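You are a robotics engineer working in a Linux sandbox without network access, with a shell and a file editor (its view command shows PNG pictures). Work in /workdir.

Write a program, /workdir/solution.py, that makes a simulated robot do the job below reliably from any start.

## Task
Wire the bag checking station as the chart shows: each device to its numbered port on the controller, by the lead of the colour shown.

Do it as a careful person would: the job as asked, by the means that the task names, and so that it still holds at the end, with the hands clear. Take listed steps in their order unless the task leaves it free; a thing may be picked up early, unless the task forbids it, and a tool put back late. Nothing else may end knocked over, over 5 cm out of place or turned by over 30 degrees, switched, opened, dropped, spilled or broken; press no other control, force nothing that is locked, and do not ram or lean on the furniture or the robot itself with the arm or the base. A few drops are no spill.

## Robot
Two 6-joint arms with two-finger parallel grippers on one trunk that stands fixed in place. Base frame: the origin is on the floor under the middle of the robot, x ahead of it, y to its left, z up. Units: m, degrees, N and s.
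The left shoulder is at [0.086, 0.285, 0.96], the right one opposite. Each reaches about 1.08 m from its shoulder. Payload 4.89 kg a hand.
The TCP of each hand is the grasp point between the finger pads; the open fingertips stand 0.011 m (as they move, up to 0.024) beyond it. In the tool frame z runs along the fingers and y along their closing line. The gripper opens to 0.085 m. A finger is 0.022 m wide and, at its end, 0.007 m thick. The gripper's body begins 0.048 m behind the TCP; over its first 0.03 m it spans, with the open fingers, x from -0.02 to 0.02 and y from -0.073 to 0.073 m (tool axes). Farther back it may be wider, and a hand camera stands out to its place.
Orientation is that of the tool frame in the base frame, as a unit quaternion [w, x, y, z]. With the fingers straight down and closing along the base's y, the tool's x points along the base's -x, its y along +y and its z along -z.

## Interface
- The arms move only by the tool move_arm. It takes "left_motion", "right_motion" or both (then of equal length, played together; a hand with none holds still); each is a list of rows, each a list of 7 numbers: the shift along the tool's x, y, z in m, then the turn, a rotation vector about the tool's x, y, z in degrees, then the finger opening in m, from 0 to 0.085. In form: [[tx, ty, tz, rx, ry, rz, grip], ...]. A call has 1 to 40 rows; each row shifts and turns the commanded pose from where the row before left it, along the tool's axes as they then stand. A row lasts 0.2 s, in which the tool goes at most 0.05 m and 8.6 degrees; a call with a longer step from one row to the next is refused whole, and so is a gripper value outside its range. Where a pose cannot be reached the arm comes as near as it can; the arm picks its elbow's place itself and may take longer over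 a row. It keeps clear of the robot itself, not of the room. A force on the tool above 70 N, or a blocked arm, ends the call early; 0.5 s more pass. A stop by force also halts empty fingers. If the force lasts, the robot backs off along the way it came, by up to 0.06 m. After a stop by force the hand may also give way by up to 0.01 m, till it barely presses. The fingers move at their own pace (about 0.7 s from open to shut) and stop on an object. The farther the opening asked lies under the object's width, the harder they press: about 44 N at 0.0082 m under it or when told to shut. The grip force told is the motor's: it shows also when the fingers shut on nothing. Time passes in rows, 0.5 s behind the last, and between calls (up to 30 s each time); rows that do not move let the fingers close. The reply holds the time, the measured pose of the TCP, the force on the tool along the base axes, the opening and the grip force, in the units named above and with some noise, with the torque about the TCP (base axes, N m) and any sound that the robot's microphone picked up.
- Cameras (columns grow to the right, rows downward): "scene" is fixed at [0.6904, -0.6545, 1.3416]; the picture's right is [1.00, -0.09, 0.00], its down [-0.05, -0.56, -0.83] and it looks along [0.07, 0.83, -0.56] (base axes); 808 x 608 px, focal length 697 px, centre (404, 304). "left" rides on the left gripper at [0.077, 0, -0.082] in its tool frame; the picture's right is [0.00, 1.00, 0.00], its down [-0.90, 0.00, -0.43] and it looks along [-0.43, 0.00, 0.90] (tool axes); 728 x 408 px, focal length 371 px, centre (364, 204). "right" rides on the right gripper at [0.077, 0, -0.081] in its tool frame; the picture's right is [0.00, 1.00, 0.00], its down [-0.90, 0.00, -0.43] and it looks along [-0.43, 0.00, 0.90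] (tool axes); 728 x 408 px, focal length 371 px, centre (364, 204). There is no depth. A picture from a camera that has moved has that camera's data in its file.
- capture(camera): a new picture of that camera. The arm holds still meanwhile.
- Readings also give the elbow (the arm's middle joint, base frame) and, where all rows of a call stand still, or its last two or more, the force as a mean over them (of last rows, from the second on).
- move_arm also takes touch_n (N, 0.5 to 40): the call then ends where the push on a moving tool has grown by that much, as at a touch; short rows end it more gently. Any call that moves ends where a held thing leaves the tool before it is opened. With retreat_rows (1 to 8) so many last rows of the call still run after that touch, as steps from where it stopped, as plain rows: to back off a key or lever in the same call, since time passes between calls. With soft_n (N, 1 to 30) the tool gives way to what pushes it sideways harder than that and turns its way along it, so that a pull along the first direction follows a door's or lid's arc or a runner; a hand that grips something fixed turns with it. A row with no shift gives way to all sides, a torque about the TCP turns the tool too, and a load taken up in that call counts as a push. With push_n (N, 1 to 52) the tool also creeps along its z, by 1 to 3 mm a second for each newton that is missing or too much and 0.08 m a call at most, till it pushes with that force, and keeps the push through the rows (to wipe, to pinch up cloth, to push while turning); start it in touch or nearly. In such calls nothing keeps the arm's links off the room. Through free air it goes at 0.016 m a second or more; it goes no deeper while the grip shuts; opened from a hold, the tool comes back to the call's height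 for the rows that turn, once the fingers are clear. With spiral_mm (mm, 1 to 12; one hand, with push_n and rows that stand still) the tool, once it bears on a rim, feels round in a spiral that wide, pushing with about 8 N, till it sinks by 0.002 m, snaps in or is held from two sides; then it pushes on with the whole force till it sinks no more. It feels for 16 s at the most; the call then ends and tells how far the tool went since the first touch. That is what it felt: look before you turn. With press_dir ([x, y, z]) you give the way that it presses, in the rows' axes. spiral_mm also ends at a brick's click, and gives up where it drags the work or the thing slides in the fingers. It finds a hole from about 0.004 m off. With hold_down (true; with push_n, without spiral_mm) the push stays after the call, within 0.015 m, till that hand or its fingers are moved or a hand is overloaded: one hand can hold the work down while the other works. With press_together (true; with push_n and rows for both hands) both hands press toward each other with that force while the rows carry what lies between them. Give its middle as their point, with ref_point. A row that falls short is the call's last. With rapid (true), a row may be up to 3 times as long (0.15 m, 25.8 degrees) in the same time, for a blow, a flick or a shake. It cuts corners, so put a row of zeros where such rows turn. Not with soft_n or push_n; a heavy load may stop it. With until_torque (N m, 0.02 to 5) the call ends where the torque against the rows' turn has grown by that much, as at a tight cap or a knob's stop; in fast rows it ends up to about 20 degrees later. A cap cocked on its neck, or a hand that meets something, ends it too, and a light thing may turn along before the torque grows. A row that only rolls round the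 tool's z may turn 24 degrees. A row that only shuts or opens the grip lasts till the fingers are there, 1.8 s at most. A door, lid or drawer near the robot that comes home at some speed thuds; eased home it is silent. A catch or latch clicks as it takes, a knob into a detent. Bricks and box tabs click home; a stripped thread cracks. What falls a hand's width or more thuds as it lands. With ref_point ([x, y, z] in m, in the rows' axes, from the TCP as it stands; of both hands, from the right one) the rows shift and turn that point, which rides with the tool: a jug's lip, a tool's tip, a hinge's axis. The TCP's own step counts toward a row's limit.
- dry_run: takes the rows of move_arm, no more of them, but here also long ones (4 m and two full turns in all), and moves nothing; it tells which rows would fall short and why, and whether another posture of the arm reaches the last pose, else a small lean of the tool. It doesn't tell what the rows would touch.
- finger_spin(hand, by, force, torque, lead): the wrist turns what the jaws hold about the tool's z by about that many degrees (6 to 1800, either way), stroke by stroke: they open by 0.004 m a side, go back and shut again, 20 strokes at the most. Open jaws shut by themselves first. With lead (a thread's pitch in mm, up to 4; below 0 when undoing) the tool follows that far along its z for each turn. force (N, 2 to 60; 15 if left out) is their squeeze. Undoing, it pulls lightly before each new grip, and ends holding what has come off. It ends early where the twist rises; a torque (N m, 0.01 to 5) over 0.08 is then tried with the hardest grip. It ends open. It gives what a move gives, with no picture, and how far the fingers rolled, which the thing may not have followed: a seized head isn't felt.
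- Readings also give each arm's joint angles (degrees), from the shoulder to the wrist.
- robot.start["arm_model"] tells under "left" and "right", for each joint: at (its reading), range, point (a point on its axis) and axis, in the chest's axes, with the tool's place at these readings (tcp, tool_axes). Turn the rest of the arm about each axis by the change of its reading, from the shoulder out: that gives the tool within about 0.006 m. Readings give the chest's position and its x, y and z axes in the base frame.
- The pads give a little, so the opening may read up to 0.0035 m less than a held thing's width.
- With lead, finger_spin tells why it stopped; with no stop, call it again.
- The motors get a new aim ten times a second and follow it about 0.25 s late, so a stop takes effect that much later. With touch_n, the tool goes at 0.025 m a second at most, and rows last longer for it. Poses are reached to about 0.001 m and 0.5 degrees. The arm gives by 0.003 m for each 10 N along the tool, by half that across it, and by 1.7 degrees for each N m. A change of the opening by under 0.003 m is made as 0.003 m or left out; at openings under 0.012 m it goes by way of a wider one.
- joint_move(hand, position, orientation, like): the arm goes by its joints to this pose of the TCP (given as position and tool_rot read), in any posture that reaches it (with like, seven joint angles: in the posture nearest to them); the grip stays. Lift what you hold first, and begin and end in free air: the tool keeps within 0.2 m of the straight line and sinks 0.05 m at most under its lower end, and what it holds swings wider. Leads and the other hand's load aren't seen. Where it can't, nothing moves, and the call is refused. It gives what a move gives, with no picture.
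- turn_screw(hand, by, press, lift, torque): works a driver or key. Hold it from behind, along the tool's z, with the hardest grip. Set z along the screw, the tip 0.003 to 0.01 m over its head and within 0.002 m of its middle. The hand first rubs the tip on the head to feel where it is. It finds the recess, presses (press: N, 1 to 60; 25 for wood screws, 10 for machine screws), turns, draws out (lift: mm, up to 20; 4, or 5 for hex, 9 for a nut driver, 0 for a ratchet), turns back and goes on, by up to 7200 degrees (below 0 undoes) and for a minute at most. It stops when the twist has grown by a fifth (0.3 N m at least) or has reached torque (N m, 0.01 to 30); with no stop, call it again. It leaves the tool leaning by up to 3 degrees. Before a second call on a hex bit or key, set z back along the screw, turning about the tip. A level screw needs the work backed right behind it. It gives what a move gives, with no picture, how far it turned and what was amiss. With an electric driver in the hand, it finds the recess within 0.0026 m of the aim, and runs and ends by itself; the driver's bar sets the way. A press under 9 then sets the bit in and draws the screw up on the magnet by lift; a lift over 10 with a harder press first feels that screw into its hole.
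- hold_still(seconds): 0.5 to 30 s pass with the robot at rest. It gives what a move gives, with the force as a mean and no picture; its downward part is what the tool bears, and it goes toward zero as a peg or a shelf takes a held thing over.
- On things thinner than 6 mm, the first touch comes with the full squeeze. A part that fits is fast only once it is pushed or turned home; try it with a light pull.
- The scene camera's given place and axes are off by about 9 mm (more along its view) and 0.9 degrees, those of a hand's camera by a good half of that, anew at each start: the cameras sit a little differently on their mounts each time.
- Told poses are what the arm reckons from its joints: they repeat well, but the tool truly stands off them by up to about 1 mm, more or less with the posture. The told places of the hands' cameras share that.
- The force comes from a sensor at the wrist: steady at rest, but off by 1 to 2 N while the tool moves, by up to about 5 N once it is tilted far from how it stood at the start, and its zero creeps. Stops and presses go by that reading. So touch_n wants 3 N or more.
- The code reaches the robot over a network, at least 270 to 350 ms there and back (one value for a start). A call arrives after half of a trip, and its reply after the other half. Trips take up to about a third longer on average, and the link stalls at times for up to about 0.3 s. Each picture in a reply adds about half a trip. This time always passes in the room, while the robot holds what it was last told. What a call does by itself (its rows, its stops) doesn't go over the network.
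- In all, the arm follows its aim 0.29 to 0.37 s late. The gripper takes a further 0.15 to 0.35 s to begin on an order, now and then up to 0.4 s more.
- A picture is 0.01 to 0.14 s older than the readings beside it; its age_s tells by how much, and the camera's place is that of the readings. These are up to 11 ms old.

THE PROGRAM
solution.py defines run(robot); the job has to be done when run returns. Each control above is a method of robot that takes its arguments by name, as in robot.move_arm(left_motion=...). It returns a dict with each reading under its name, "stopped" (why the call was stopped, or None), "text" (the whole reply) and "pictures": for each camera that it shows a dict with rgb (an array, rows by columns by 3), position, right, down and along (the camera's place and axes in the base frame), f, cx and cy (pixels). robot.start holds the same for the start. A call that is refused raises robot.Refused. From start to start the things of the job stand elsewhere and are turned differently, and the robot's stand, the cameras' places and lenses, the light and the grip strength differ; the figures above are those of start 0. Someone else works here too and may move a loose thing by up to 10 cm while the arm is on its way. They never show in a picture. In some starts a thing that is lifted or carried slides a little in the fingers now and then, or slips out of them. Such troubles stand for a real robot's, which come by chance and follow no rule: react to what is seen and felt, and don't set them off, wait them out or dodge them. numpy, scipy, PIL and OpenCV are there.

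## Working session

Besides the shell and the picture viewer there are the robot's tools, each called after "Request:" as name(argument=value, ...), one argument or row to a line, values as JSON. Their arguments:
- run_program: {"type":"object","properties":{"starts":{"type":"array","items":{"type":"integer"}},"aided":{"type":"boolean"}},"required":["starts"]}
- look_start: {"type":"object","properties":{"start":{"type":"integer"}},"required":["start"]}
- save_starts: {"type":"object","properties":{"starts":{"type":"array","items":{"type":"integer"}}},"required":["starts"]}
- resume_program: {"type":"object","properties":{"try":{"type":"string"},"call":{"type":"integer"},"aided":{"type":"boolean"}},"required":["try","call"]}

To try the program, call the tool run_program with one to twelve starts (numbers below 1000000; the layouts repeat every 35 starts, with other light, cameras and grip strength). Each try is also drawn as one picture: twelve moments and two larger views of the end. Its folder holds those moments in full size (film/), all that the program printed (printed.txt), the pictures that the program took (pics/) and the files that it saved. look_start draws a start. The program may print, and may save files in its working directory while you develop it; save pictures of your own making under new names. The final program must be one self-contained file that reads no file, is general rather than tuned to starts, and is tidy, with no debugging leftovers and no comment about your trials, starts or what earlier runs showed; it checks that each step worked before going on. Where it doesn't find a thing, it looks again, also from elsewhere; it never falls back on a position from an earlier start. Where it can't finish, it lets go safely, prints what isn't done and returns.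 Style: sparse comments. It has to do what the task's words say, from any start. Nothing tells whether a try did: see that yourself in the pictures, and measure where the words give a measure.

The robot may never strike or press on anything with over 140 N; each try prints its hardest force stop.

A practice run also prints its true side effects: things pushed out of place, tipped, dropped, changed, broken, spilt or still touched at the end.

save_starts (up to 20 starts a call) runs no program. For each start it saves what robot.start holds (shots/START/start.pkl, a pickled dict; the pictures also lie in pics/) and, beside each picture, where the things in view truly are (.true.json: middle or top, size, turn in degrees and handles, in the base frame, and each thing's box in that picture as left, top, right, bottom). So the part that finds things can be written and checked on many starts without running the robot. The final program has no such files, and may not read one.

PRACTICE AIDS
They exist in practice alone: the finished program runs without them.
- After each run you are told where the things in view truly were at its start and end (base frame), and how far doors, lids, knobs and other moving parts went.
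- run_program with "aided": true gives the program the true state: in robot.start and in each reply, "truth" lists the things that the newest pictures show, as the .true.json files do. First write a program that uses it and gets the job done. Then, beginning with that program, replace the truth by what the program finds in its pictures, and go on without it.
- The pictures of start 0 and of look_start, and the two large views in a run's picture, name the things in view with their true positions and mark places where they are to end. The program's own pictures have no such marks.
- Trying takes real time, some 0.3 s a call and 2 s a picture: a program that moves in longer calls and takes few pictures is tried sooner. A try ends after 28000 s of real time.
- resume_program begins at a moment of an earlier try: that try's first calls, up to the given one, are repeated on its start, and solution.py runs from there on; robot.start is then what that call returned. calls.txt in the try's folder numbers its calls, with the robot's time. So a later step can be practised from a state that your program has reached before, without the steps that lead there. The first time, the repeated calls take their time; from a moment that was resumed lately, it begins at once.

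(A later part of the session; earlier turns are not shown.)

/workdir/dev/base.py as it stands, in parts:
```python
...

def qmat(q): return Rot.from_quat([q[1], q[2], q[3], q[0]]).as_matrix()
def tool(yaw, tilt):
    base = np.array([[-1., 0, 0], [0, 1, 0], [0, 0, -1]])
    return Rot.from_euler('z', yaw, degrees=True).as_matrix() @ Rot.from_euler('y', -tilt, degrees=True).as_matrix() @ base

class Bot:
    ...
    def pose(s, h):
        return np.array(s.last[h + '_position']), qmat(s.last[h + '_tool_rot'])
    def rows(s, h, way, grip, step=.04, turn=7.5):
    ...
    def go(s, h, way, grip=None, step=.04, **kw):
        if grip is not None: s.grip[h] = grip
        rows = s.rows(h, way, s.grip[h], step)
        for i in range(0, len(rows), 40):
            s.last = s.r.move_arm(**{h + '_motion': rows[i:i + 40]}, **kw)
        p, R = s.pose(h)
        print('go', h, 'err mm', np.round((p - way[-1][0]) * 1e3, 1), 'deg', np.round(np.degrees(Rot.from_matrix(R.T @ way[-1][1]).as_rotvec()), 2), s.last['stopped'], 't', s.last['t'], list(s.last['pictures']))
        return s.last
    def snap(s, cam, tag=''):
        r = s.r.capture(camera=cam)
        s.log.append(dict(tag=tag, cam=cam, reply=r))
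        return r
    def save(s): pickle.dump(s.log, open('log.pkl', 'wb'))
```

View /workdir/view/a.png

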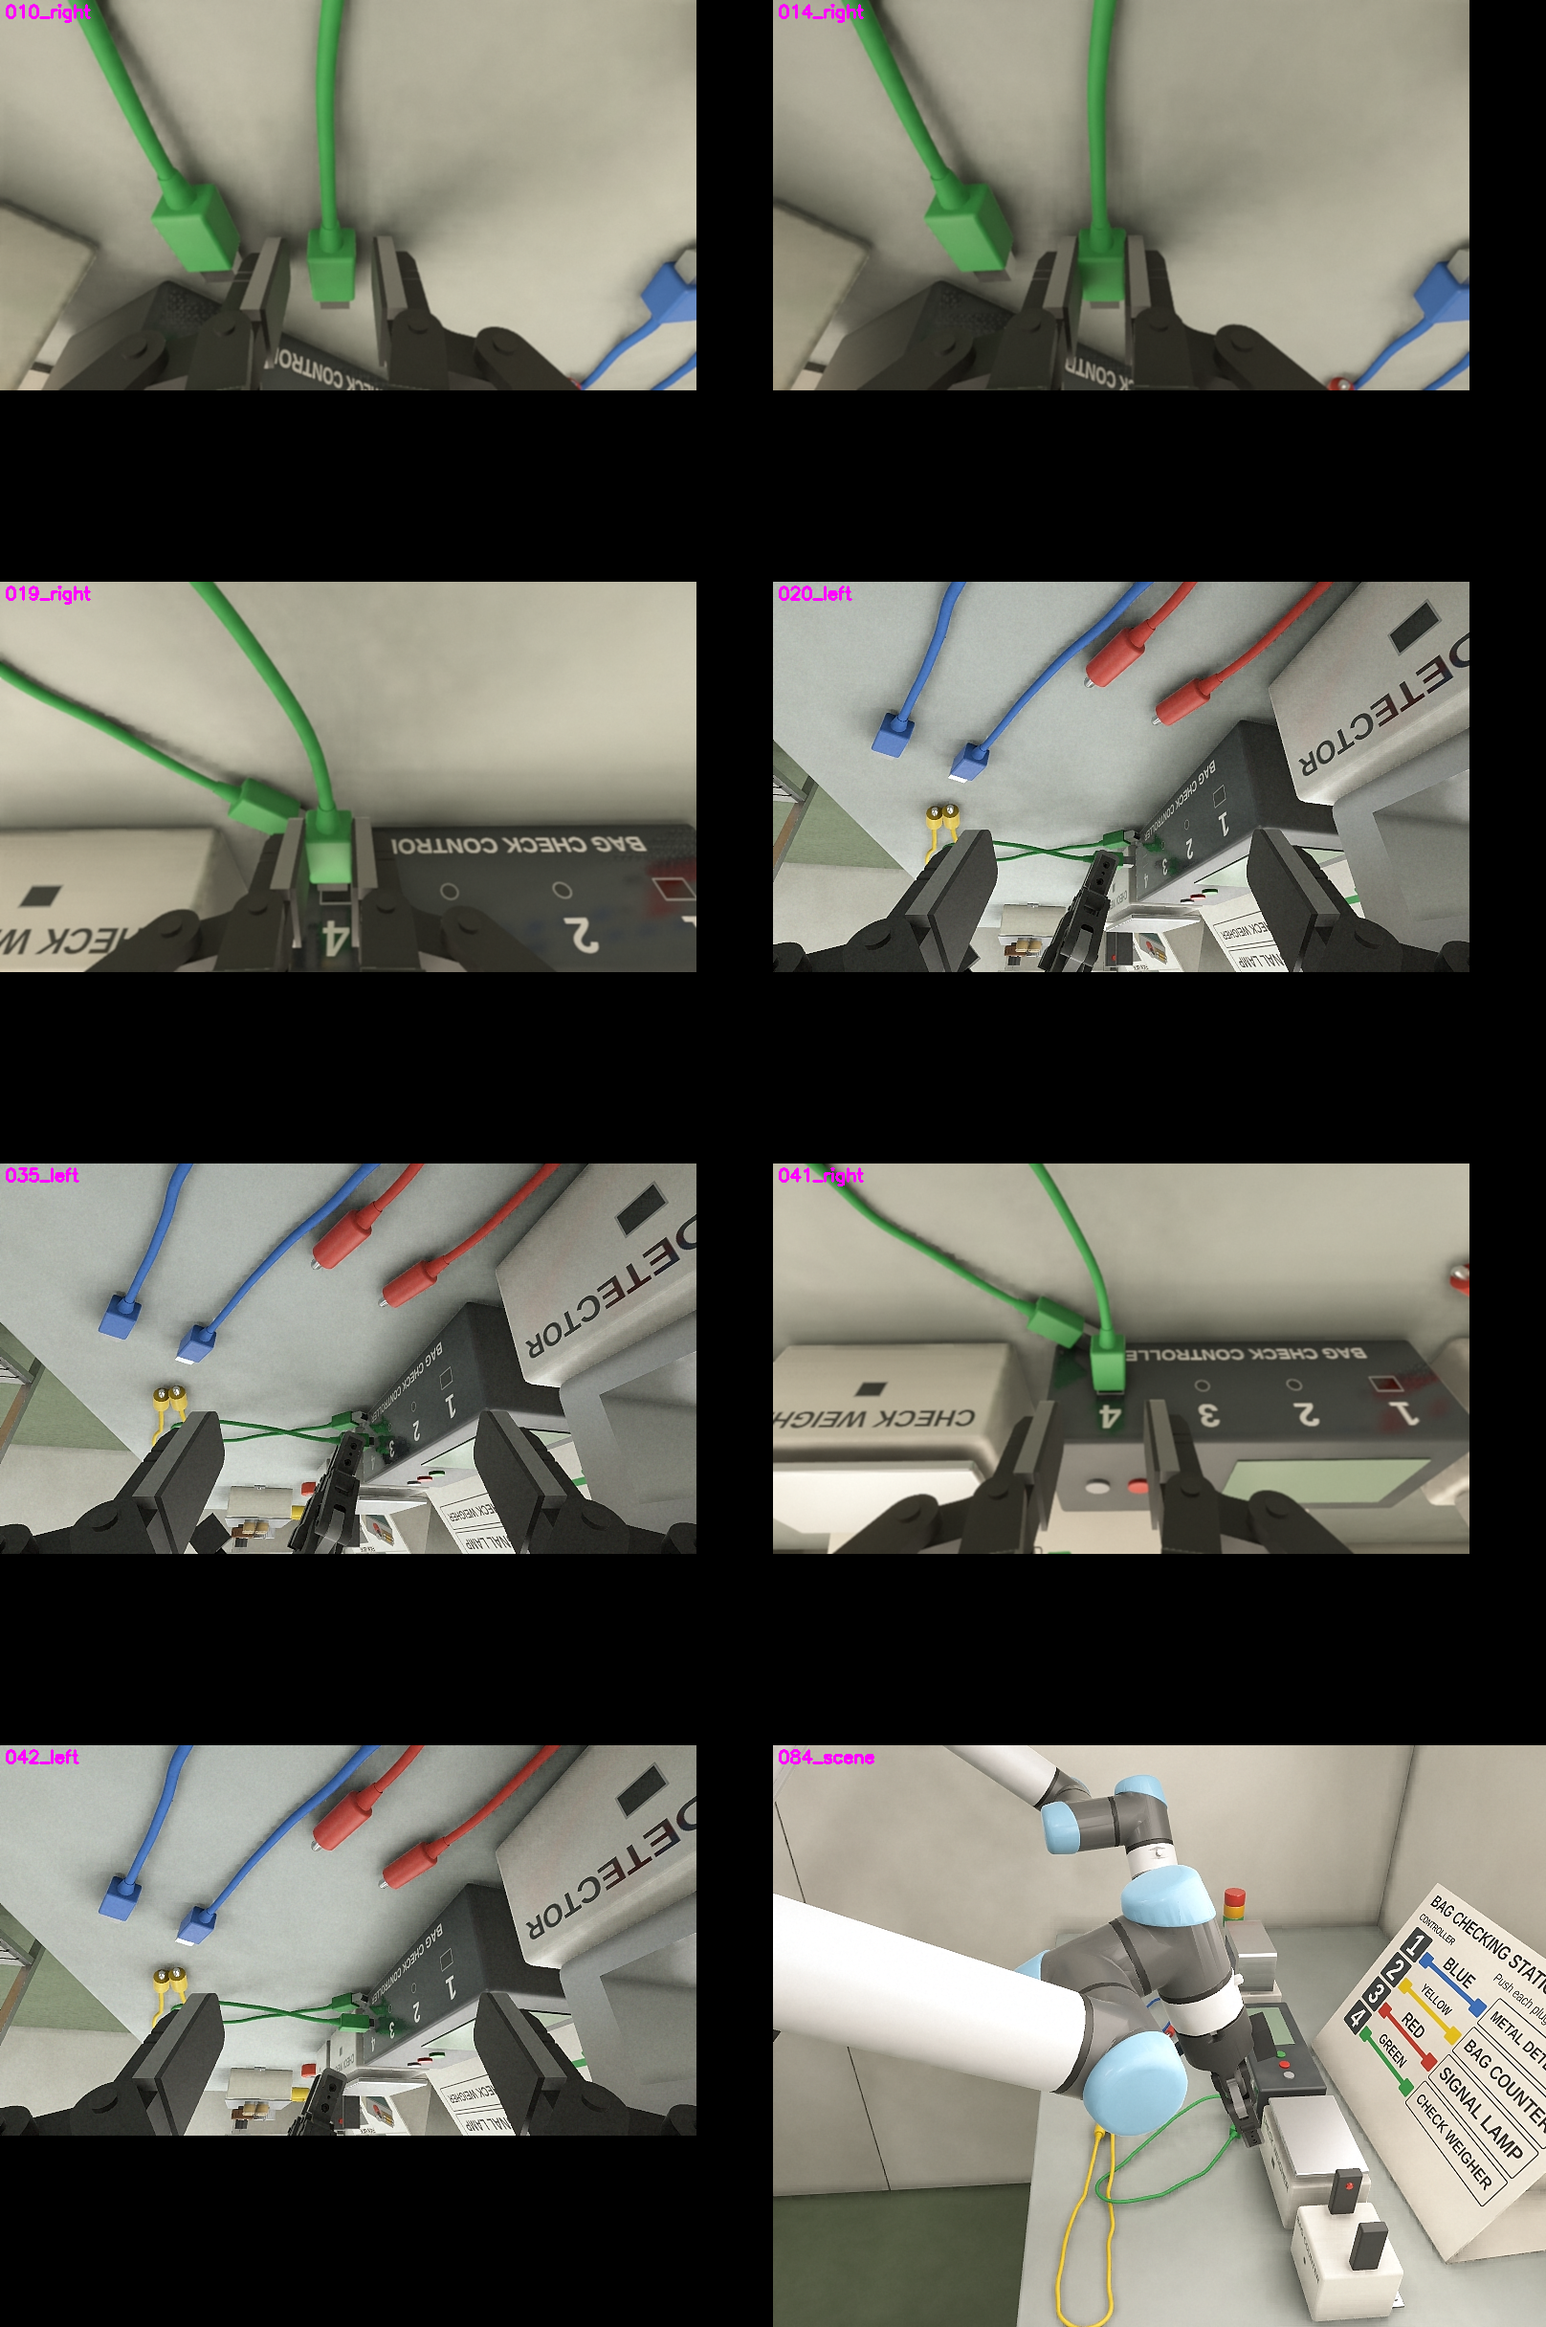

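```bash
cd /workdir; sed -n 12,26p runs/005_start0/calls.txt; cat > dev/e3.py <<'E'
def show(b, h, tag):
    r = b.last
    print(tag, 'p', r[h+'_position'], 'F', r[h+'_wrist_force'], 'T', r[h+'_ft_torque'], 'w', r[h+'_gripper_width'], r[h+'_gripper_force'], '|', r['stopped'], '|', {k: v for k, v in r.items() if not k.startswith(('left', 'right', 'chest', 'text', 'pictures', 'truth', 'stopped'))})
def plugs(b, cam, col):
    r = b.snap(cam)
    T = [t for t in r['truth'] if t['name'] == col + ' plug']
    print('  truth', [(t['centre'], t['yaw'], t['tilt'], t['foot_top_z']) for t in T])
    return T
def run(robot):
    b = Bot(robot); h = 'right'; TILT = 20; b.grip[h] = 0.
    b.last = robot.hold_still(seconds=.5); show(b, h, 'start')
    R = b.pose(h)[1]
    for k in range(14):
        d = R.T @ np.array([.0015, 0, 0])
        b.last = robot.move_arm(right_motion=[[*map(float, d), 0, 0, 0, 0.]] + [[0, 0, 0, 0, 0, 0, 0.]] * 3); show(b, h, 'step%d' % k)
        if k > 3: plugs(b, h, 'green')
        if b.last[h + '_wrist_force'][0] < -40: break
    b.snap('left')
    for k in range(12):
        d = R.T @ np.array([-.001, 0, 0])
        b.last = robot.move_arm(right_motion=[[*map(float, d), 0, 0, 0, 0.]] + [[0, 0, 0, 0, 0, 0, 0.]] * 3); show(b, h, 'back%d' % k)
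        if b.last[h + '_wrist_force'][0] > 30: break
    plugs(b, h, 'green')
E
cat dev/base.py dev/e3.py > solution.py
```

```text
12 25.9 s move_arm
13 26.4 s capture
14 27.9 s move_arm
15 28.3 s capture
16 28.9 s capture
17 29.5 s capture
18 32.5 s move_arm
19 32.9 s capture
20 33.5 s capture
21 36.3 s move_arm
22 36.7 s capture
23 39.4 s move_arm
24 39.7 s capture
25 41.8 s move_arm
26 42.2 s capture
```

Request:
resume_program(
  try="005_start0",
  call=18,
  aided=true,
)

```text
start 0: the program ran to its end; ended at 90 s after 39 calls; force stops 0; side effects: check green lead a is still touched; picture: runs/006_start0/film.png
truly, at the start (base frame, m): blue lead middle [0.76, 0.264, 0.743]; blue plug middle [0.68, 0.153, 0.747], turned 154.0 degrees; blue plug middle [0.723, 0.132, 0.747], turned 154.0 degrees; yellow lead middle [0.667, -0.148, 0.743]; yellow plug middle [0.681, 0.017, 0.747], turned -11.0 degrees; yellow plug middle [0.696, 0.01, 0.747], turned -3.0 degrees; red lead middle [0.846, 0.398, 0.743]; red plug middle [0.8, 0.25, 0.747], turned 155.0 degrees; red plug middle [0.843, 0.23, 0.747], turned 155.0 degrees; green lead middle [0.743, -0.09, 0.744]; green plug middle [0.823, 0.031, 0.747], turned -38.0 degrees; green plug middle [0.842, -0.011, 0.747], turned -34.0 degrees
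truly, at the end (base frame, m): blue lead middle [0.76, 0.264, 0.743]; blue plug middle [0.68, 0.153, 0.747], turned 154.0 degrees; blue plug middle [0.723, 0.132, 0.747], turned 154.0 degrees; yellow lead middle [0.671, -0.14, 0.743]; yellow plug middle [0.682, 0.017, 0.747], turned -11.0 degrees; yellow plug middle [0.698, 0.027, 0.748], turned 0.0 degrees; red lead middle [0.846, 0.398, 0.743]; red plug middle [0.8, 0.25, 0.747], turned 155.0 degrees; red plug middle [0.843, 0.23, 0.747], turned 155.0 degrees; green lead middle [0.763, -0.048, 0.751]; green plug middle [0.872, 0.035, 0.778], turned -90.0 degrees; green plug middle [0.867, 0.007, 0.747], turned -33.0 degrees; wiring chart middle [1.127, -0.007, 0.873], turned -86.0 degrees
0.07, 0.1, 0.04] w 0.0161 43.5 | None | {'t': 55.9, 'heard': 'snap'}
  truth [([0.872, 0.035, 0.778], -90.0, 89, [0.771, 0.786]), ([0.867, 0.007, 0.747], -34.0, 90, [0.74, 0.754])]
step10 p [0.8619, 0.0355, 0.7994] F [-15.4, 1.1, -1.2] T [0.08, 0.17, 0.05] w 0.0161 43.8 | None | {'t': 58.3}
  truth [([0.872, 0.035, 0.779], -90.0, 89, [0.771, 0.786]), ([0.867, 0.007, 0.747], -34.0, 90, [0.74, 0.754])]
step11 p [0.862, 0.0356, 0.7994] F [-19.9, -1.7, 0.6] T [0.03, 0.19, -0.02] w 0.0161 43.3 | None | {'t': 60.8}
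  truth [([0.873, 0.035, 0.778], -90.0, 89, [0.771, 0.786]), ([0.867, 0.007, 0.747], -34.0, 90, [0.74, 0.754])]
step12 p [0.8621, 0.0357, 0.7995] F [-26.5, -2.7, 1.7] T [-0.02, 0.23, -0.04] w 0.0161 44.2 | None | {'t': 63.2}
  truth [([0.873, 0.035, 0.779], -90.0, 88, [0.771, 0.786]), ([0.867, 0.007, 0.747], -34.0, 90, [0.74, 0.754])]
step13 p [0.8622, 0.0357, 0.7996] F [-29.3, -3.1, 2.2] T [-0.05, 0.28, -0.06] w 0.0161 43.8 | None | {'t': 65.8}
  truth [([0.873, 0.035, 0.779], -90.0, 88, [0.771, 0.786]), ([0.867, 0.007, 0.747], -34.0, 90, [0.74, 0.754])]
back0 p [0.8622, 0.0357, 0.7995] F [-26.6, -3.0, 1.5] T [-0.01, 0.24, -0.04] w 0.0161 43.3 | None | {'t': 68.8}
back1 p [0.8621, 0.0356, 0.7994] F [-22.8, -0.3, 0.8] T [0.01, 0.17, 0.03] w 0.0161 43.6 | None | {'t': 70.7}
back2 p [0.8621, 0.0356, 0.7994] F [-22.6, -0.4, 0.7] T [0.03, 0.21, 0.04] w 0.0161 43.7 | None | {'t': 72.5}
back3 p [0.8621, 0.0356, 0.7994] F [-19.5, 0.4, 0.7] T [0.05, 0.16, 0.05] w 0.0161 43.9 | None | {'t': 74.4}
back4 p [0.8621, 0.0355, 0.7993] F [-16.1, 0.9, 0.1] T [0.06, 0.14, 0.06] w 0.0161 43.7 | None | {'t': 76.3}
back5 p [0.862, 0.0355, 0.7993] F [-12.3, 1.6, -1.9] T [0.08, 0.11, 0.08] w 0.0161 43.6 | None | {'t': 78.2}
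back6 p [0.862, 0.0355, 0.7992] F [-10.1, 1.9, -0.8] T [0.09, 0.04, 0.09] w 0.0161 43.8 | None | {'t': 80.0}
back7 p [0.8619, 0.0355, 0.7991] F [-6.4, 2.8, -2.5] T [0.1, 0.01, 0.1] w 0.0161 43.7 | None | {'t': 81.9}
back8 p [0.8619, 0.0354, 0.7991] F [-3.0, 3.4, -2.8] T [0.09, 0.01, 0.11] w 0.0161 44.1 | None | {'t': 83.8}
back9 p [0.8618, 0.0354, 0.799] F [0.0, 3.7, -3.6] T [0.13, -0.06, 0.13] w 0.0161 44.1 | None | {'t': 85.7}
back10 p [0.8617, 0.0354, 0.799] F [3.7, 4.1, -4.0] T [0.17, -0.05, 0.16] w 0.0161 43.7 | None | {'t': 87.5}
back11 p [0.8617, 0.0354, 0.7989] F [6.5, 4.8, -4.7] T [0.14, -0.11, 0.16] w 0.0161 43.5 | None | {'t': 89.4}
  truth [([0.872, 0.035, 0.778], -90.0, 90, [0.771, 0.785]), ([0.867, 0.007, 0.747], -33.0, 90, [0.74, 0.754])]
```

```bash
cd /workdir; head -18 runs/006_start0/printed.txt | cut -c1-200
```

```text
start p [0.8499, 0.0348, 0.8004] F [-0.7, -0.4, 0.0] T [0.06, -0.09, 0.0] w 0.0161 43.4 | None | {'t': 33.9}
step0 p [0.8508, 0.035, 0.7993] F [-3.2, 1.2, -2.7] T [0.13, 0.07, 0.06] w 0.0161 43.6 | None | {'t': 35.9}
step1 p [0.8511, 0.035, 0.7994] F [-5.3, 2.4, -2.6] T [0.11, 0.07, 0.09] w 0.0161 43.7 | None | {'t': 37.8}
step2 p [0.8528, 0.0353, 0.7994] F [-6.7, 2.4, -2.6] T [0.1, 0.1, 0.08] w 0.0161 43.9 | None | {'t': 39.7}
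step3 p [0.8545, 0.0354, 0.7994] F [-5.0, 3.1, -3.1] T [0.1, 0.07, 0.09] w 0.0161 44.0 | None | {'t': 41.6}
step4 p [0.8553, 0.0353, 0.7996] F [-5.8, 2.8, -3.1] T [0.1, 0.13, 0.09] w 0.0161 43.9 | None | {'t': 43.5}
  truth [([0.866, 0.035, 0.778], -90.0, 89, [0.771, 0.786]), ([0.866, 0.005, 0.747], -36.0, 90, [0.74, 0.754])]
step5 p [0.8562, 0.0353, 0.7997] F [-9.6, 2.4, -3.1] T [0.03, 0.19, 0.05] w 0.0161 43.5 | None | {'t': 45.9}
  truth [([0.867, 0.035, 0.779], -90.0, 89, [0.771, 0.786]), ([0.866, 0.006, 0.747], -36.0, 90, [0.74, 0.754])]
step6 p [0.8569, 0.0352, 0.7995] F [-12.5, 1.0, -1.5] T [0.12, 0.15, 0.08] w 0.0161 44.0 | None | {'t': 48.4}
  truth [([0.867, 0.035, 0.779], -90.0, 89, [0.771, 0.786]), ([0.866, 0.006, 0.747], -36.0, 90, [0.74, 0.754])]
step7 p [0.8574, 0.0352, 0.7996] F [-14.3, 1.3, -1.0] T [0.05, 0.19, 0.04] w 0.0161 43.2 | None | {'t': 50.8}
  truth [([0.868, 0.035, 0.779], -90.0, 89, [0.771, 0.786]), ([0.866, 0.006, 0.747], -35.0, 90, [0.74, 0.754])]
step8 p [0.858, 0.0353, 0.7997] F [-16.8, 1.1, 0.2] T [0.05, 0.22, 0.03] w 0.0161 43.8 | None | {'t': 53.4}
  truth [([0.869, 0.035, 0.779], -90.0, 89, [0.771, 0.786]), ([0.866, 0.006, 0.747], -35.0, 90, [0.74, 0.754])]
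step9 p [0.8618, 0.0356, 0.7993] F [-10.6, 0.4, -0.7] T [0.07, 0.1, 0.04] w 0.0161 43.5 | None | {'t': 55.9, 'heard': 'snap'}
  truth [([0.872, 0.035, 0.778], -90.0, 89, [0.771, 0.786]), ([0.867, 0.007, 0.747], -34.0, 90, [0.74, 0.754])]
step10 p [0.8619, 0.0355, 0.7994] F [-15.4, 1.1, -1.2] T [0.08, 0.17, 0.05] w 0.0161 43.8 | None | {'t': 58.3}
```

```bash
cd /workdir; cat >> dev/base.py <<'E'
def show(b, h, tag):
    r = b.last
    print(tag, 'p', r[h+'_position'], 'F', r[h+'_wrist_force'], 'T', r[h+'_ft_torque'], 'w', r[h+'_gripper_width'], r[h+'_gripper_force'], '|', (r['stopped'] or '')[:150], '|', {k: v for k, v in r.items() if not k.startswith(('left', 'right', 'chest', 'text', 'pictures', 'truth', 'stopped'))})
def plugs(b, cam, col):
    r = b.snap(cam)
    T = [t for t in r['truth'] if t['name'] == col + ' plug']
    print('  truth', [(t['centre'], t['yaw'], t['tilt'], t['foot_top_z']) for t in T])
    return T
E
sed -i "s/^        print('go', h/        if VERB: print('go', h/; s/^def qmat/VERB = False\ndef qmat/" dev/base.py
cat > dev/e4.py <<'E'
def run(robot):
    b = Bot(robot); h = 'right'; TILT = 20; b.grip[h] = 0.
    b.last = robot.hold_still(seconds=.5); show(b, h, 'start')
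    R = tool(0, TILT); p0 = np.array([.845, .0352, .8008])
    for dy, dz in ((0, 0), (1.5, 0), (2.5, 0), (3.5, 0), (-1.5, 0), (-2.5, 0), (-3.5, 0), (0, 1.5), (0, 2.5), (0, 3.5), (0, -1.5), (0, -2.5), (0, -3.5)):
        p = p0 + np.array([0, dy, dz]) / 1e3
        b.go(h, [(p - [.003, 0, 0], R)]); b.go(h, [(p, R)]); q = b.pose(h)[0]
        b.go(h, [(p + [.013, 0, 0], R)], step=.002, touch_n=10)
        print((dy, dz), 'from', ((q - p0) * 1e3).round(1), 'to', ((b.pose(h)[0] - p0) * 1e3).round(1), b.last[h + '_wrist_force'], bool(b.last['stopped']))
        b.go(h, [(b.pose(h)[0] - [.013, 0, 0], R)])
    p = p0 + np.array([0, 3, 3]) / 1e3
    b.go(h, [(p, R)]); b.go(h, [(p + [.013, 0, 0], R)], step=.002, touch_n=4); show(b, h, 'touch')
    b.last = robot.move_arm(right_motion=[[0, 0, 0, 0, 0, 0, 0.]] * 3, push_n=30, spiral_mm=5, press_dir=[float(v) for v in R.T @ [1, 0, 0]]); show(b, h, 'spiral'); print(b.last['stopped'])
    plugs(b, h, 'green')
    b.last = robot.hold_still(seconds=.5); show(b, h, 'after')
E
cat dev/base.py dev/e4.py > solution.py
```

```text
(no output)
```

Request:
resume_program(
  try="005_start0",
  call=14,
  aided=true,
)

```text
start 0: the program ran to its end; ended at 121 s after 58 calls; force stops 0; side effects: check green lead a is still touched; picture: runs/007_start0/film.png
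truly, at the start (base frame, m): blue lead middle [0.76, 0.264, 0.743]; blue plug middle [0.68, 0.153, 0.747], turned 154.0 degrees; blue plug middle [0.723, 0.132, 0.747], turned 154.0 degrees; yellow lead middle [0.667, -0.148, 0.743]; yellow plug middle [0.681, 0.017, 0.747], turned -11.0 degrees; yellow plug middle [0.696, 0.01, 0.747], turned -3.0 degrees; red lead middle [0.846, 0.398, 0.743]; red plug middle [0.8, 0.25, 0.747], turned 155.0 degrees; red plug middle [0.843, 0.23, 0.747], turned 155.0 degrees; green lead middle [0.743, -0.09, 0.744]; green plug middle [0.823, 0.031, 0.747], turned -38.0 degrees; green plug middle [0.842, -0.011, 0.747], turned -34.0 degrees
truly, at the end (base frame, m): blue lead middle [0.76, 0.264, 0.743]; blue plug middle [0.68, 0.153, 0.747], turned 154.0 degrees; blue plug middle [0.723, 0.132, 0.747], turned 154.0 degrees; yellow lead middle [0.666, -0.139, 0.743]; yellow plug middle [0.678, 0.017, 0.747], turned -19.0 degrees; yellow plug middle [0.698, 0.026, 0.748], turned -3.0 degrees; red lead middle [0.846, 0.398, 0.743]; red plug middle [0.8, 0.25, 0.747], turned 155.0 degrees; red plug middle [0.843, 0.23, 0.747], turned 155.0 degrees; green lead middle [0.752, -0.033, 0.752]; green plug middle [0.872, 0.035, 0.779], turned -90.0 degrees; green plug middle [0.864, 0.008, 0.747], turned -42.0 degrees; wiring chart middle [1.127, -0.007, 0.873], turned -86.0 degrees
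start p [0.8373, 0.0343, 0.8009] F [-0.8, -0.4, 0.0] T [0.03, -0.09, -0.01] w 0.0161 43.8 |  | {'t': 29.3}
(0, 0) from [ 0.3  0.1 -0.6] to [10.8  0.4 -1.4] [-7.5, -0.3, -2.9] False
(1.5, 0) from [ 0.   1.  -0.3] to [10.7  0.7 -1.6] [-1.6, -1.9, -2.0] True
(2.5, 0) from [ 0.2  2.4 -0.2] to [ 3.8  2.1 -0.7] [-1.2, -0.6, 0.4] True
(3.5, 0) from [ 0.1  3.6 -0.6] to [ 3.7  3.3 -0.5] [-2.0, -0.7, -0.3] True
(-1.5, 0) from [-0.5 -0.9  0.2] to [10.3  0.  -1.6] [-6.9, 2.7, -0.3] False
(-2.5, 0) from [ 0.5 -3.1 -0.1] to [ 3.7 -2.9  0. ] [-1.5, -0.3, -0.3] True
(-3.5, 0) from [ 0.  -3.6 -0.5] to [ 3.5 -3.7  0. ] [-1.5, -0.5, 0.0] True
(0, 1.5) from [ 0.1 -0.1  1.4] to [10.6  0.3 -1.2] [-6.2, -0.1, -4.9] False
(0, 2.5) from [-0.3 -0.1  3.1] to [ 3.7 -0.1  2.4] [-1.2, -0.4, 0.1] True
(0, 3.5) from [0.3 0.5 3.9] to [3.8 0.2 2.9] [-1.5, -0.8, 0.0] True
(0, -1.5) from [ 0.   0.6 -1.8] to [10.9  0.6 -1.8] [-8.1, -0.9, 0.5] False
(0, -2.5) from [ 0.3  0.6 -1.8] to [ 5.6  0.2 -1.7] [-1.0, -0.4, 1.9] True
(0, -3.5) from [ 0.5  0.3 -3.2] to [ 5.3  0.7 -2.2] [-1.0, -0.8, 2.4] True
touch p [0.8486, 0.0381, 0.8029] F [-1.5, -0.3, 0.1] T [0.03, -0.04, -0.04] w 0.0161 43.2 | stopped in row 5 (right hand): the force on the tool changed by as much as was asked; the commanded pose now lies on the row's line, as far along as t | {'t': 111.0}
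spiral p [0.8626, 0.0359, 0.8007] F [-7.4, -0.9, 1.7] T [0.06, -0.17, 0.03] w 0.0161 43.6 | stopped in row 3 (right hand): it sank and bears again, or is held from two sides; the commanded pose is now the measured one | {'t': 119.2, 'the right tool went since the first touch': [0.0141, -0.0023, -0.0025], 'heard': 'snap'}
stopped in row 3 (right hand): it sank and bears again, or is held from two sides; the commanded pose is now the measured one
  truth [([0.872, 0.035, 0.779], -90.0, 86, [0.771, 0.788]), ([0.864, 0.008, 0.747], -42.0, 90, [0.74, 0.754])]
after p [0.8626, 0.0359, 0.8007] F [-6.8, -1.1, 1.1] T [0.05, -0.15, 0.01] w 0.0161 43.5 |  | {'t': 121.3}
```

```bash
cd /workdir; cat >> dev/base.py <<'E'
def both(b, L, R):
    rl = b.rows('left', [L], b.grip['left']); rr = b.rows('right', [R], b.grip['right'])
    n = max(len(rl), len(rr))
    rl += [[0] * 6 + [b.grip['left']]] * (n - len(rl)); rr += [[0] * 6 + [b.grip['right']]] * (n - len(rr))
    b.last = b.r.move_arm(left_motion=rl, right_motion=rr)
    for h, w in (('left', L), ('right', R)):
        e = np.linalg.norm(b.pose(h)[0] - w[0])
        if e > .003 or b.last['stopped']: print(h, w[0], e, b.last['stopped'])
def snap2(b, tag):
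    for h in ('left', 'right'):
        b.snap(h, tag); b.log[-1]['pose'] = b.pose(h)
E
cat > dev/e5.py <<'E'
def run(robot):
    b = Bot(robot)
    for tag, x, dy, z, yaw, tilt in (('leads', .72, 0, 1.02, 0, -10), ('pairA', .73, .07, .95, 0, 30), ('pairB', .73, -.03, .95, 0, 30), ('chart', .78, -.05, .98, 0, 50),
                                  ('yawR', .79, -.02, .86, -30, 25), ('near', .79, -.07, .83, 0, 30), ('near2', .79, .05, .83, 0, 30), ('yawL', .79, .02, .86, 30, 25), ('top', .80, 0, .92, 0, 0)):
        both(b, ([x, .30 + dy, z], tool(yaw, tilt)), ([x, -.04 + dy, z], tool(yaw, tilt)))
        snap2(b, tag)
    b.save()
E
cat dev/base.py dev/e5.py > solution.py
```

```text
(no output)
```

Request:
run_program(
  starts=[0,1,2,3,4,5,6,7,8,9,10,11],
  aided=true,
)

```text
start 0: the program ran to its end; ended at 31 s after 27 calls; force stops 0; side effects: none; picture: runs/008_start0/film.png
truly, at the start (base frame, m): blue lead middle [0.76, 0.264, 0.743]; blue plug middle [0.68, 0.153, 0.747], turned 154.0 degrees; blue plug middle [0.723, 0.132, 0.747], turned 154.0 degrees; yellow lead middle [0.667, -0.148, 0.743]; yellow plug middle [0.681, 0.017, 0.747], turned -11.0 degrees; yellow plug middle [0.696, 0.01, 0.747], turned -3.0 degrees; red lead middle [0.846, 0.398, 0.743]; red plug middle [0.8, 0.25, 0.747], turned 155.0 degrees; red plug middle [0.843, 0.23, 0.747], turned 155.0 degrees; green lead middle [0.743, -0.09, 0.744]; green plug middle [0.823, 0.031, 0.747], turned -38.0 degrees; green plug middle [0.842, -0.011, 0.747], turned -34.0 degrees
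truly, at the end (base frame, m): blue lead middle [0.76, 0.264, 0.743]; blue plug middle [0.68, 0.153, 0.747], turned 154.0 degrees; blue plug middle [0.723, 0.132, 0.747], turned 154.0 degrees; yellow lead middle [0.667, -0.148, 0.743]; yellow plug middle [0.681, 0.017, 0.747], turned -11.0 degrees; yellow plug middle [0.696, 0.01, 0.747], turned -3.0 degrees; red lead middle [0.846, 0.398, 0.743]; red plug middle [0.8, 0.25, 0.747], turned 155.0 degrees; red plug middle [0.843, 0.23, 0.747], turned 155.0 degrees; green lead middle [0.743, -0.09, 0.744]; green plug middle [0.823, 0.031, 0.747], turned -38.0 degrees; green plug middle [0.842, -0.011, 0.747], turned -34.0 degrees; wiring chart middle [1.127, -0.007, 0.873], turned -86.0 degrees

start 1: the program ran to its end; ended at 30 s after 27 calls; force stops 0; side effects: none; picture: runs/008_start1/film.png
truly, at the start (base frame, m): blue lead middle [0.627, 0.333, 0.743]; blue plug middle [0.634, 0.196, 0.747], turned -167.0 degrees; blue plug middle [0.681, 0.207, 0.747], turned -167.0 degrees; yellow lead middle [0.671, -0.067, 0.743]; yellow plug middle [0.662, 0.098, 0.747], turned -5.0 degrees; yellow plug middle [0.709, 0.094, 0.747], turned -5.0 degrees; red lead middle [0.717, 0.294, 0.743]; red plug middle [0.758, 0.134, 0.747], turned -157.0 degrees; red plug middle [0.803, 0.153, 0.747], turned -157.0 degrees; green lead middle [0.849, -0.069, 0.743]; green plug middle [0.806, 0.057, 0.747], turned 16.0 degrees; green plug middle [0.852, 0.07, 0.747], turned 16.0 degrees
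truly, at the end (base frame, m): blue lead middle [0.627, 0.333, 0.743]; blue plug middle [0.634, 0.196, 0.747], turned -167.0 degrees; blue plug middle [0.681, 0.207, 0.747], turned -167.0 degrees; yellow lead middle [0.671, -0.067, 0.743]; yellow plug middle [0.709, 0.094, 0.747], turned -5.0 degrees; red lead middle [0.717, 0.294, 0.743]; red plug middle [0.758, 0.134, 0.747], turned -157.0 degrees; red plug middle [0.803, 0.153, 0.747], turned -157.0 degrees; green lead middle [0.849, -0.069, 0.743]; green plug middle [0.806, 0.057, 0.747], turned 16.0 degrees; green plug middle [0.852, 0.07, 0.747], turned 16.0 degrees; wiring chart middle [1.135, 0.014, 0.873], turned -92.0 degrees

start 2: the program ran to its end; ended at 27 s after 27 calls; force stops 0; side effects: none; picture: runs/008_start2/film.png
truly, at the start (base frame, m): blue lead middle [0.605, 0.404, 0.741]; blue plug middle [0.658, 0.278, 0.747], turned -147.0 degrees; blue plug middle [0.698, 0.304, 0.747], turned -147.0 degrees; yellow lead middle [0.772, -0.052, 0.744]; yellow plug middle [0.672, 0.079, 0.747], turned 21.0 degrees; yellow plug middle [0.715, 0.102, 0.747], turned 25.0 degrees; red lead middle [0.824, 0.344, 0.743]; red plug middle [0.795, 0.182, 0.747], turned 178.0 degrees; red plug middle [0.843, 0.18, 0.747], turned 178.0 degrees; green lead middle [0.749, -0.097, 0.744]; green plug middle [0.782, 0.031, 0.747], turned -25.0 degrees; green plug middle [0.84, 0.012, 0.747], turned -36.0 degrees
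truly, at the end (base frame, m): blue plug middle [0.658, 0.278, 0.747], turned -147.0 degrees; blue plug middle [0.698, 0.304, 0.747], turned -147.0 degrees; yellow lead middle [0.772, -0.052, 0.744]; yellow plug middle [0.672, 0.079, 0.747], turned 21.0 degrees; yellow plug middle [0.715, 0.102, 0.747], turned 25.0 degrees; red lead middle [0.824, 0.344, 0.743]; red plug middle [0.795, 0.182, 0.747], turned 178.0 degrees; red plug middle [0.843, 0.18, 0.747], turned 178.0 degrees; green lead middle [0.749, -0.097, 0.744]; green plug middle [0.782, 0.031, 0.747], turned -25.0 degrees; green plug middle [0.84, 0.012, 0.747], turned -36.0 degrees; wiring chart middle [1.123, 0.149, 0.873], turned -86.0 degrees; new wheel middle [0.905, -0.365, 0.752], turned -90.0 degrees

start 3: the program ran to its end; ended at 30 s after 27 calls; force stops 0; side effects: none; picture: runs/008_start3/film.png
truly, at the start (base frame, m): blue lead middle [0.614, 0.34, 0.743]; blue plug middle [0.634, 0.204, 0.747], turned -161.0 degrees; blue plug middle [0.68, 0.22, 0.747], turned -161.0 degrees; yellow lead middle [0.685, -0.136, 0.743]; yellow plug middle [0.662, 0.028, 0.747], turned -1.0 degrees; yellow plug middle [0.71, 0.027, 0.747], turned -1.0 degrees; red lead middle [0.729, 0.386, 0.743]; red plug middle [0.804, 0.239, 0.747], turned -145.0 degrees; red plug middle [0.843, 0.267, 0.747], turned -145.0 degrees; green lead middle [0.857, 0.008, 0.743]; green plug middle [0.812, 0.123, 0.747], turned 30.0 degrees; green plug middle [0.854, 0.148, 0.747], turned 30.0 degrees
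truly, at the end (base frame, m): blue lead middle [0.614, 0.34, 0.743]; blue plug middle [0.634, 0.204, 0.747], turned -161.0 degrees; blue plug middle [0.68, 0.22, 0.747], turned -161.0 degrees; yellow lead middle [0.685, -0.136, 0.743]; yellow plug middle [0.662, 0.028, 0.747], turned -1.0 degrees; yellow plug middle [0.71, 0.027, 0.747], turned -1.0 degrees; red lead middle [0.729, 0.386, 0.743]; red plug middle [0.804, 0.239, 0.747], turned -145.0 degrees; red plug middle [0.843, 0.267, 0.747], turned -145.0 degrees; green lead middle [0.857, 0.008, 0.743]; green plug middle [0.812, 0.123, 0.747], turned 30.0 degrees; green plug middle [0.854, 0.148, 0.747], turned 30.0 degrees; new wheel middle [0.905, -0.365, 0.752], turned -90.0 degrees; wiring chart middle [1.15, 0.112, 0.873], turned -99.0 degrees

start 4: the program ran to its end; ended at 32 s after 27 calls; force stops 0; side effects: none; picture: runs/008_start4/film.png
truly, at the start (base frame, m): blue lead middle [0.703, 0.305, 0.743]; blue plug middle [0.668, 0.173, 0.747], turned 175.0 degrees; blue plug middle [0.715, 0.169, 0.747], turned 175.0 degrees; yellow lead middle [0.591, -0.116, 0.717]; yellow plug middle [0.634, 0.038, 0.747], turned 154.0 degrees; yellow plug middle [0.677, 0.013, 0.747], turned -33.0 degrees; red lead middle [0.823, 0.284, 0.743]; red plug middle [0.777, 0.126, 0.747], turned 172.0 degrees; red plug middle [0.824, 0.119, 0.747], turned 172.0 degrees; green lead middle [0.813, -0.136, 0.743]; green plug middle [0.778, -0.003, 0.747], turned 5.0 degrees; green plug middle [0.826, 0.001, 0.747], turned 5.0 degrees
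truly, at the end (base frame, m): blue lead middle [0.703, 0.305, 0.743]; blue plug middle [0.715, 0.169, 0.747], turned 175.0 degrees; yellow lead middle [0.591, -0.116, 0.717]; yellow plug middle [0.634, 0.038, 0.747], turned 154.0 degrees; yellow plug middle [0.677, 0.013, 0.747], turned -33.0 degrees; red lead middle [0.823, 0.284, 0.743]; red plug middle [0.777, 0.126, 0.747], turned 172.0 degrees; red plug middle [0.824, 0.119, 0.747], turned 172.0 degrees; green lead middle [0.813, -0.136, 0.743]; green plug middle [0.778, -0.003, 0.747], turned 5.0 degrees; green plug middle [0.826, 0.001, 0.747], turned 5.0 degrees; wiring chart middle [1.143, 0.213, 0.873], turned -87.0 degrees; new wheel middle [0.905, -0.415, 0.752], turned -90.0 degrees

start 5: the program ran to its end; ended at 28 s after 27 calls; force stops 0; side effects: none; picture: runs/008_start5/film.png
truly, at the start (base frame, m): blue lead middle [0.706, 0.308, 0.743]; blue plug middle [0.688, 0.172, 0.747], turned -178.0 degrees; blue plug middle [0.736, 0.174, 0.747], turned -178.0 degrees; yellow lead middle [0.682, -0.139, 0.743]; yellow plug middle [0.653, 0.024, 0.747], turned 2.0 degrees; yellow plug middle [0.701, 0.025, 0.747], turned 2.0 degrees; red lead middle [0.813, 0.29, 0.743]; red plug middle [0.797, 0.126, 0.747], turned -177.0 degrees; red plug middle [0.845, 0.128, 0.747], turned -177.0 degrees; green lead middle [0.79, -0.09, 0.743]; green plug middle [0.816, 0.044, 0.747], turned -21.0 degrees; green plug middle [0.861, 0.027, 0.747], turned -21.0 degrees
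truly, at the end (base frame, m): blue lead middle [0.706, 0.308, 0.743]; blue plug middle [0.688, 0.172, 0.747], turned -178.0 degrees; blue plug middle [0.736, 0.174, 0.747], turned -178.0 degrees; yellow lead middle [0.682, -0.139, 0.743]; red lead middle [0.813, 0.29, 0.743]; red plug middle [0.797, 0.126, 0.747], turned -177.0 degrees; red plug middle [0.845, 0.128, 0.747], turned -177.0 degrees; green lead middle [0.79, -0.09, 0.743]; green plug middle [0.816, 0.044, 0.747], turned -21.0 degrees; green plug middle [0.861, 0.027, 0.747], turned -21.0 degrees; wiring chart middle [1.171, 0.158, 0.873], turned -92.0 degrees; new wheel middle [0.905, -0.415, 0.752], turned -90.0 degrees

start 6: the program ran to its end; ended at 30 s after 27 calls; force stops 0; side effects: none; picture: runs/008_start6/film.png
truly, at the start (base frame, m): blue lead middle [0.776, 0.292, 0.743]; blue plug middle [0.696, 0.18, 0.747], turned 154.0 degrees; blue plug middle [0.739, 0.159, 0.747], turned 154.0 degrees; yellow lead middle [0.598, -0.078, 0.731]; yellow plug middle [0.656, 0.075, 0.747], turned -33.0 degrees; yellow plug middle [0.698, 0.049, 0.747], turned -32.0 degrees; red lead middle [0.86, 0.343, 0.743]; red plug middle [0.827, 0.202, 0.747], turned 144.0 degrees; red plug middle [0.866, 0.174, 0.747], turned 145.0 degrees; green lead middle [0.849, -0.176, 0.743]; green plug middle [0.816, -0.045, 0.747], turned 6.0 degrees; green plug middle [0.864, -0.039, 0.747], turned 6.0 degrees
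truly, at the end (base frame, m): blue lead middle [0.776, 0.292, 0.743]; blue plug middle [0.696, 0.18, 0.747], turned 154.0 degrees; blue plug middle [0.739, 0.159, 0.747], turned 154.0 degrees; yellow lead middle [0.598, -0.078, 0.731]; yellow plug middle [0.656, 0.075, 0.747], turned -33.0 degrees; yellow plug middle [0.698, 0.049, 0.747], turned -32.0 degrees; red lead middle [0.86, 0.343, 0.743]; red plug middle [0.827, 0.202, 0.747], turned 144.0 degrees; red plug middle [0.866, 0.174, 0.747], turned 145.0 degrees; green lead middle [0.849, -0.176, 0.743]; green plug middle [0.816, -0.045, 0.747], turned 6.0 degrees; green plug middle [0.864, -0.039, 0.747], turned 6.0 degrees; wiring chart middle [1.142, 0.004, 0.873], turned -94.0 degrees

start 7: the program ran to its end; ended at 27 s after 27 calls; force stops 0; side effects: none; picture: runs/008_start7/film.png
truly, at the start (base frame, m): blue lead middle [0.629, 0.309, 0.743]; blue plug middle [0.695, 0.189, 0.747], turned -141.0 degrees; blue plug middle [0.732, 0.219, 0.747], turned -141.0 degrees; yellow lead middle [0.65, -0.157, 0.743]; yellow plug middle [0.656, 0.008, 0.747], turned -11.0 degrees; yellow plug middle [0.703, -0.001, 0.747], turned -11.0 degrees; red lead middle [0.786, 0.415, 0.743]; red plug middle [0.783, 0.25, 0.747], turned -173.0 degrees; red plug middle [0.831, 0.256, 0.747], turned -173.0 degrees; green lead middle [0.809, -0.153, 0.743]; green plug middle [0.754, -0.028, 0.747], turned 14.0 degrees; green plug middle [0.801, -0.017, 0.747], turned 14.0 degrees
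truly, at the end (base frame, m): blue lead middle [0.629, 0.309, 0.743]; blue plug middle [0.695, 0.189, 0.747], turned -141.0 degrees; blue plug middle [0.732, 0.219, 0.747], turned -141.0 degrees; yellow lead middle [0.65, -0.157, 0.743]; yellow plug middle [0.656, 0.008, 0.747], turned -11.0 degrees; yellow plug middle [0.703, -0.001, 0.747], turned -11.0 degrees; red lead middle [0.786, 0.415, 0.743]; red plug middle [0.783, 0.25, 0.747], turned -173.0 degrees; red plug middle [0.831, 0.256, 0.747], turned -173.0 degrees; green lead middle [0.809, -0.153, 0.743]; green plug middle [0.754, -0.028, 0.747], turned 14.0 degrees; green plug middle [0.801, -0.017, 0.747], turned 14.0 degrees; wiring chart middle [1.135, 0.007, 0.873], turned -101.0 degrees

start 8: the program ran to its end; ended at 27 s after 27 calls; force stops 0; side effects: none; picture: runs/008_start8/film.png
truly, at the start (base frame, m): blue lead middle [0.76, 0.204, 0.743]; blue plug middle [0.673, 0.098, 0.747], turned 150.0 degrees; blue plug middle [0.715, 0.074, 0.747], turned 150.0 degrees; yellow lead middle [0.62, -0.153, 0.741]; yellow plug middle [0.679, 0.001, 0.747], turned -30.0 degrees; yellow plug middle [0.721, -0.023, 0.747], turned -30.0 degrees; red lead middle [0.833, 0.346, 0.743]; red plug middle [0.771, 0.202, 0.747], turned 154.0 degrees; red plug middle [0.814, 0.181, 0.747], turned 154.0 degrees; green lead middle [0.844, -0.176, 0.743]; green plug middle [0.786, -0.059, 0.747], turned 27.0 degrees; green plug middle [0.828, -0.037, 0.747], turned 27.0 degrees; new wheel middle [0.905, -0.415, 0.752], turned -90.0 degrees
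truly, at the end (base frame, m): blue lead middle [0.76, 0.204, 0.743]; blue plug middle [0.673, 0.098, 0.747], turned 150.0 degrees; blue plug middle [0.715, 0.074, 0.747], turned 150.0 degrees; yellow lead middle [0.62, -0.153, 0.741]; yellow plug middle [0.679, 0.001, 0.747], turned -30.0 degrees; yellow plug middle [0.721, -0.023, 0.747], turned -30.0 degrees; red lead middle [0.833, 0.346, 0.743]; red plug middle [0.771, 0.202, 0.747], turned 154.0 degrees; red plug middle [0.814, 0.181, 0.747], turned 154.0 degrees; green lead middle [0.844, -0.176, 0.743]; green plug middle [0.786, -0.059, 0.747], turned 27.0 degrees; green plug middle [0.828, -0.037, 0.747], turned 27.0 degrees; wiring chart middle [1.137, 0.152, 0.873], turned -89.0 degrees

start 9: the program ran to its end; ended at 29 s after 27 calls; force stops 0; side effects: none; picture: runs/008_start9/film.png
truly, at the start (base frame, m): blue lead middle [0.682, 0.39, 0.743]; blue plug middle [0.691, 0.253, 0.747], turned -166.0 degrees; blue plug middle [0.738, 0.265, 0.747], turned -166.0 degrees; yellow lead middle [0.663, -0.071, 0.743]; yellow plug middle [0.637, 0.092, 0.747], turned 1.0 degrees; yellow plug middle [0.685, 0.093, 0.747], turned 1.0 degrees; red lead middle [0.827, 0.35, 0.743]; red plug middle [0.808, 0.186, 0.747], turned -178.0 degrees; red plug middle [0.856, 0.187, 0.747], turned -178.0 degrees; green lead middle [0.832, -0.139, 0.743]; green plug middle [0.764, -0.023, 0.747], turned 24.0 degrees; green plug middle [0.808, -0.003, 0.747], turned 24.0 degrees
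truly, at the end (base frame, m): blue lead middle [0.682, 0.39, 0.743]; blue plug middle [0.738, 0.265, 0.747], turned -166.0 degrees; yellow lead middle [0.663, -0.071, 0.743]; red lead middle [0.827, 0.35, 0.743]; red plug middle [0.808, 0.186, 0.747], turned -178.0 degrees; red plug middle [0.856, 0.187, 0.747], turned -178.0 degrees; green lead middle [0.832, -0.139, 0.743]; green plug middle [0.764, -0.023, 0.747], turned 24.0 degrees; green plug middle [0.808, -0.003, 0.747], turned 24.0 degrees; wiring chart middle [1.132, 0.012, 0.873], turned -94.0 degrees

start 10: the program ran to its end; ended at 25 s after 27 calls; force stops 0; side effects: none; picture: runs/008_start10/film.png
truly, at the start (base frame, m): blue lead middle [0.629, 0.313, 0.743]; blue plug middle [0.686, 0.188, 0.747], turned -145.0 degrees; blue plug middle [0.725, 0.216, 0.747], turned -145.0 degrees; yellow lead middle [0.758, -0.085, 0.743]; yellow plug middle [0.676, 0.057, 0.747], turned 23.0 degrees; yellow plug middle [0.719, 0.076, 0.747], turned 15.0 degrees; red lead middle [0.838, 0.34, 0.743]; red plug middle [0.812, 0.185, 0.747], turned 165.0 degrees; red plug middle [0.858, 0.172, 0.747], turned 165.0 degrees; green lead middle [0.805, -0.083, 0.745]; green plug middle [0.773, 0.049, 0.747], turned 3.0 degrees; green plug middle [0.815, 0.053, 0.747], turned 4.0 degrees
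truly, at the end (base frame, m): blue lead middle [0.629, 0.313, 0.743]; blue plug middle [0.686, 0.188, 0.747], turned -145.0 degrees; blue plug middle [0.725, 0.216, 0.747], turned -145.0 degrees; yellow lead middle [0.758, -0.085, 0.743]; yellow plug middle [0.676, 0.057, 0.747], turned 23.0 degrees; yellow plug middle [0.719, 0.076, 0.747], turned 15.0 degrees; red lead middle [0.838, 0.34, 0.743]; red plug middle [0.812, 0.185, 0.747], turned 165.0 degrees; red plug middle [0.858, 0.172, 0.747], turned 165.0 degrees; green lead middle [0.805, -0.083, 0.745]; green plug middle [0.773, 0.049, 0.747], turned 3.0 degrees; green plug middle [0.815, 0.053, 0.747], turned 4.0 degrees; wiring chart middle [1.131, 0.149, 0.873], turned -94.0 degrees; new wheel middle [0.905, -0.415, 0.752], turned -90.0 degrees

start 11: the program ran to its end; ended at 28 s after 27 calls; force stops 0; side effects: none; picture: runs/008_start11/film.png
truly, at the start (base frame, m): blue lead middle [0.635, 0.366, 0.743]; blue plug middle [0.65, 0.229, 0.747], turned -164.0 degrees; blue plug middle [0.696, 0.243, 0.747], turned -164.0 degrees; yellow lead middle [0.762, -0.134, 0.743]; yellow plug middle [0.668, 0.002, 0.747], turned 26.0 degrees; yellow plug middle [0.712, 0.023, 0.747], turned 26.0 degrees; red lead middle [0.734, 0.373, 0.743]; red plug middle [0.759, 0.21, 0.747], turned -163.0 degrees; red plug middle [0.805, 0.224, 0.747], turned -163.0 degrees; green lead middle [0.836, -0.055, 0.743]; green plug middle [0.786, 0.073, 0.747], turned 11.0 degrees; green plug middle [0.833, 0.082, 0.747], turned 11.0 degrees
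truly, at the end (base frame, m): blue lead middle [0.635, 0.366, 0.743]; blue plug middle [0.65, 0.229, 0.747], turned -164.0 degrees; blue plug middle [0.696, 0.243, 0.747], turned -164.0 degrees; yellow lead middle [0.762, -0.134, 0.743]; yellow plug middle [0.668, 0.002, 0.747], turned 26.0 degrees; yellow plug middle [0.712, 0.023, 0.747], turned 26.0 degrees; red lead middle [0.734, 0.373, 0.743]; red plug middle [0.759, 0.21, 0.747], turned -163.0 degrees; red plug middle [0.805, 0.224, 0.747], turned -163.0 degrees; green lead middle [0.836, -0.055, 0.743]; green plug middle [0.786, 0.073, 0.747], turned 11.0 degrees; green plug middle [0.833, 0.082, 0.747], turned 11.0 degrees; wiring chart middle [1.128, 0.091, 0.873], turned -94.0 degrees
```

```bash
cd /workdir; df -h . | tail -1; ls runs; cat runs/*start1/printed.txt
```

```text
/dev/vda        252G  2.0G   80G   3% /
002_start1
004_start0
005_start0
006_start0
007_start0
008_start0
008_start1
008_start10
008_start11
008_start2
008_start3
008_start4
008_start5
008_start6
008_start7
008_start8
008_start9
```

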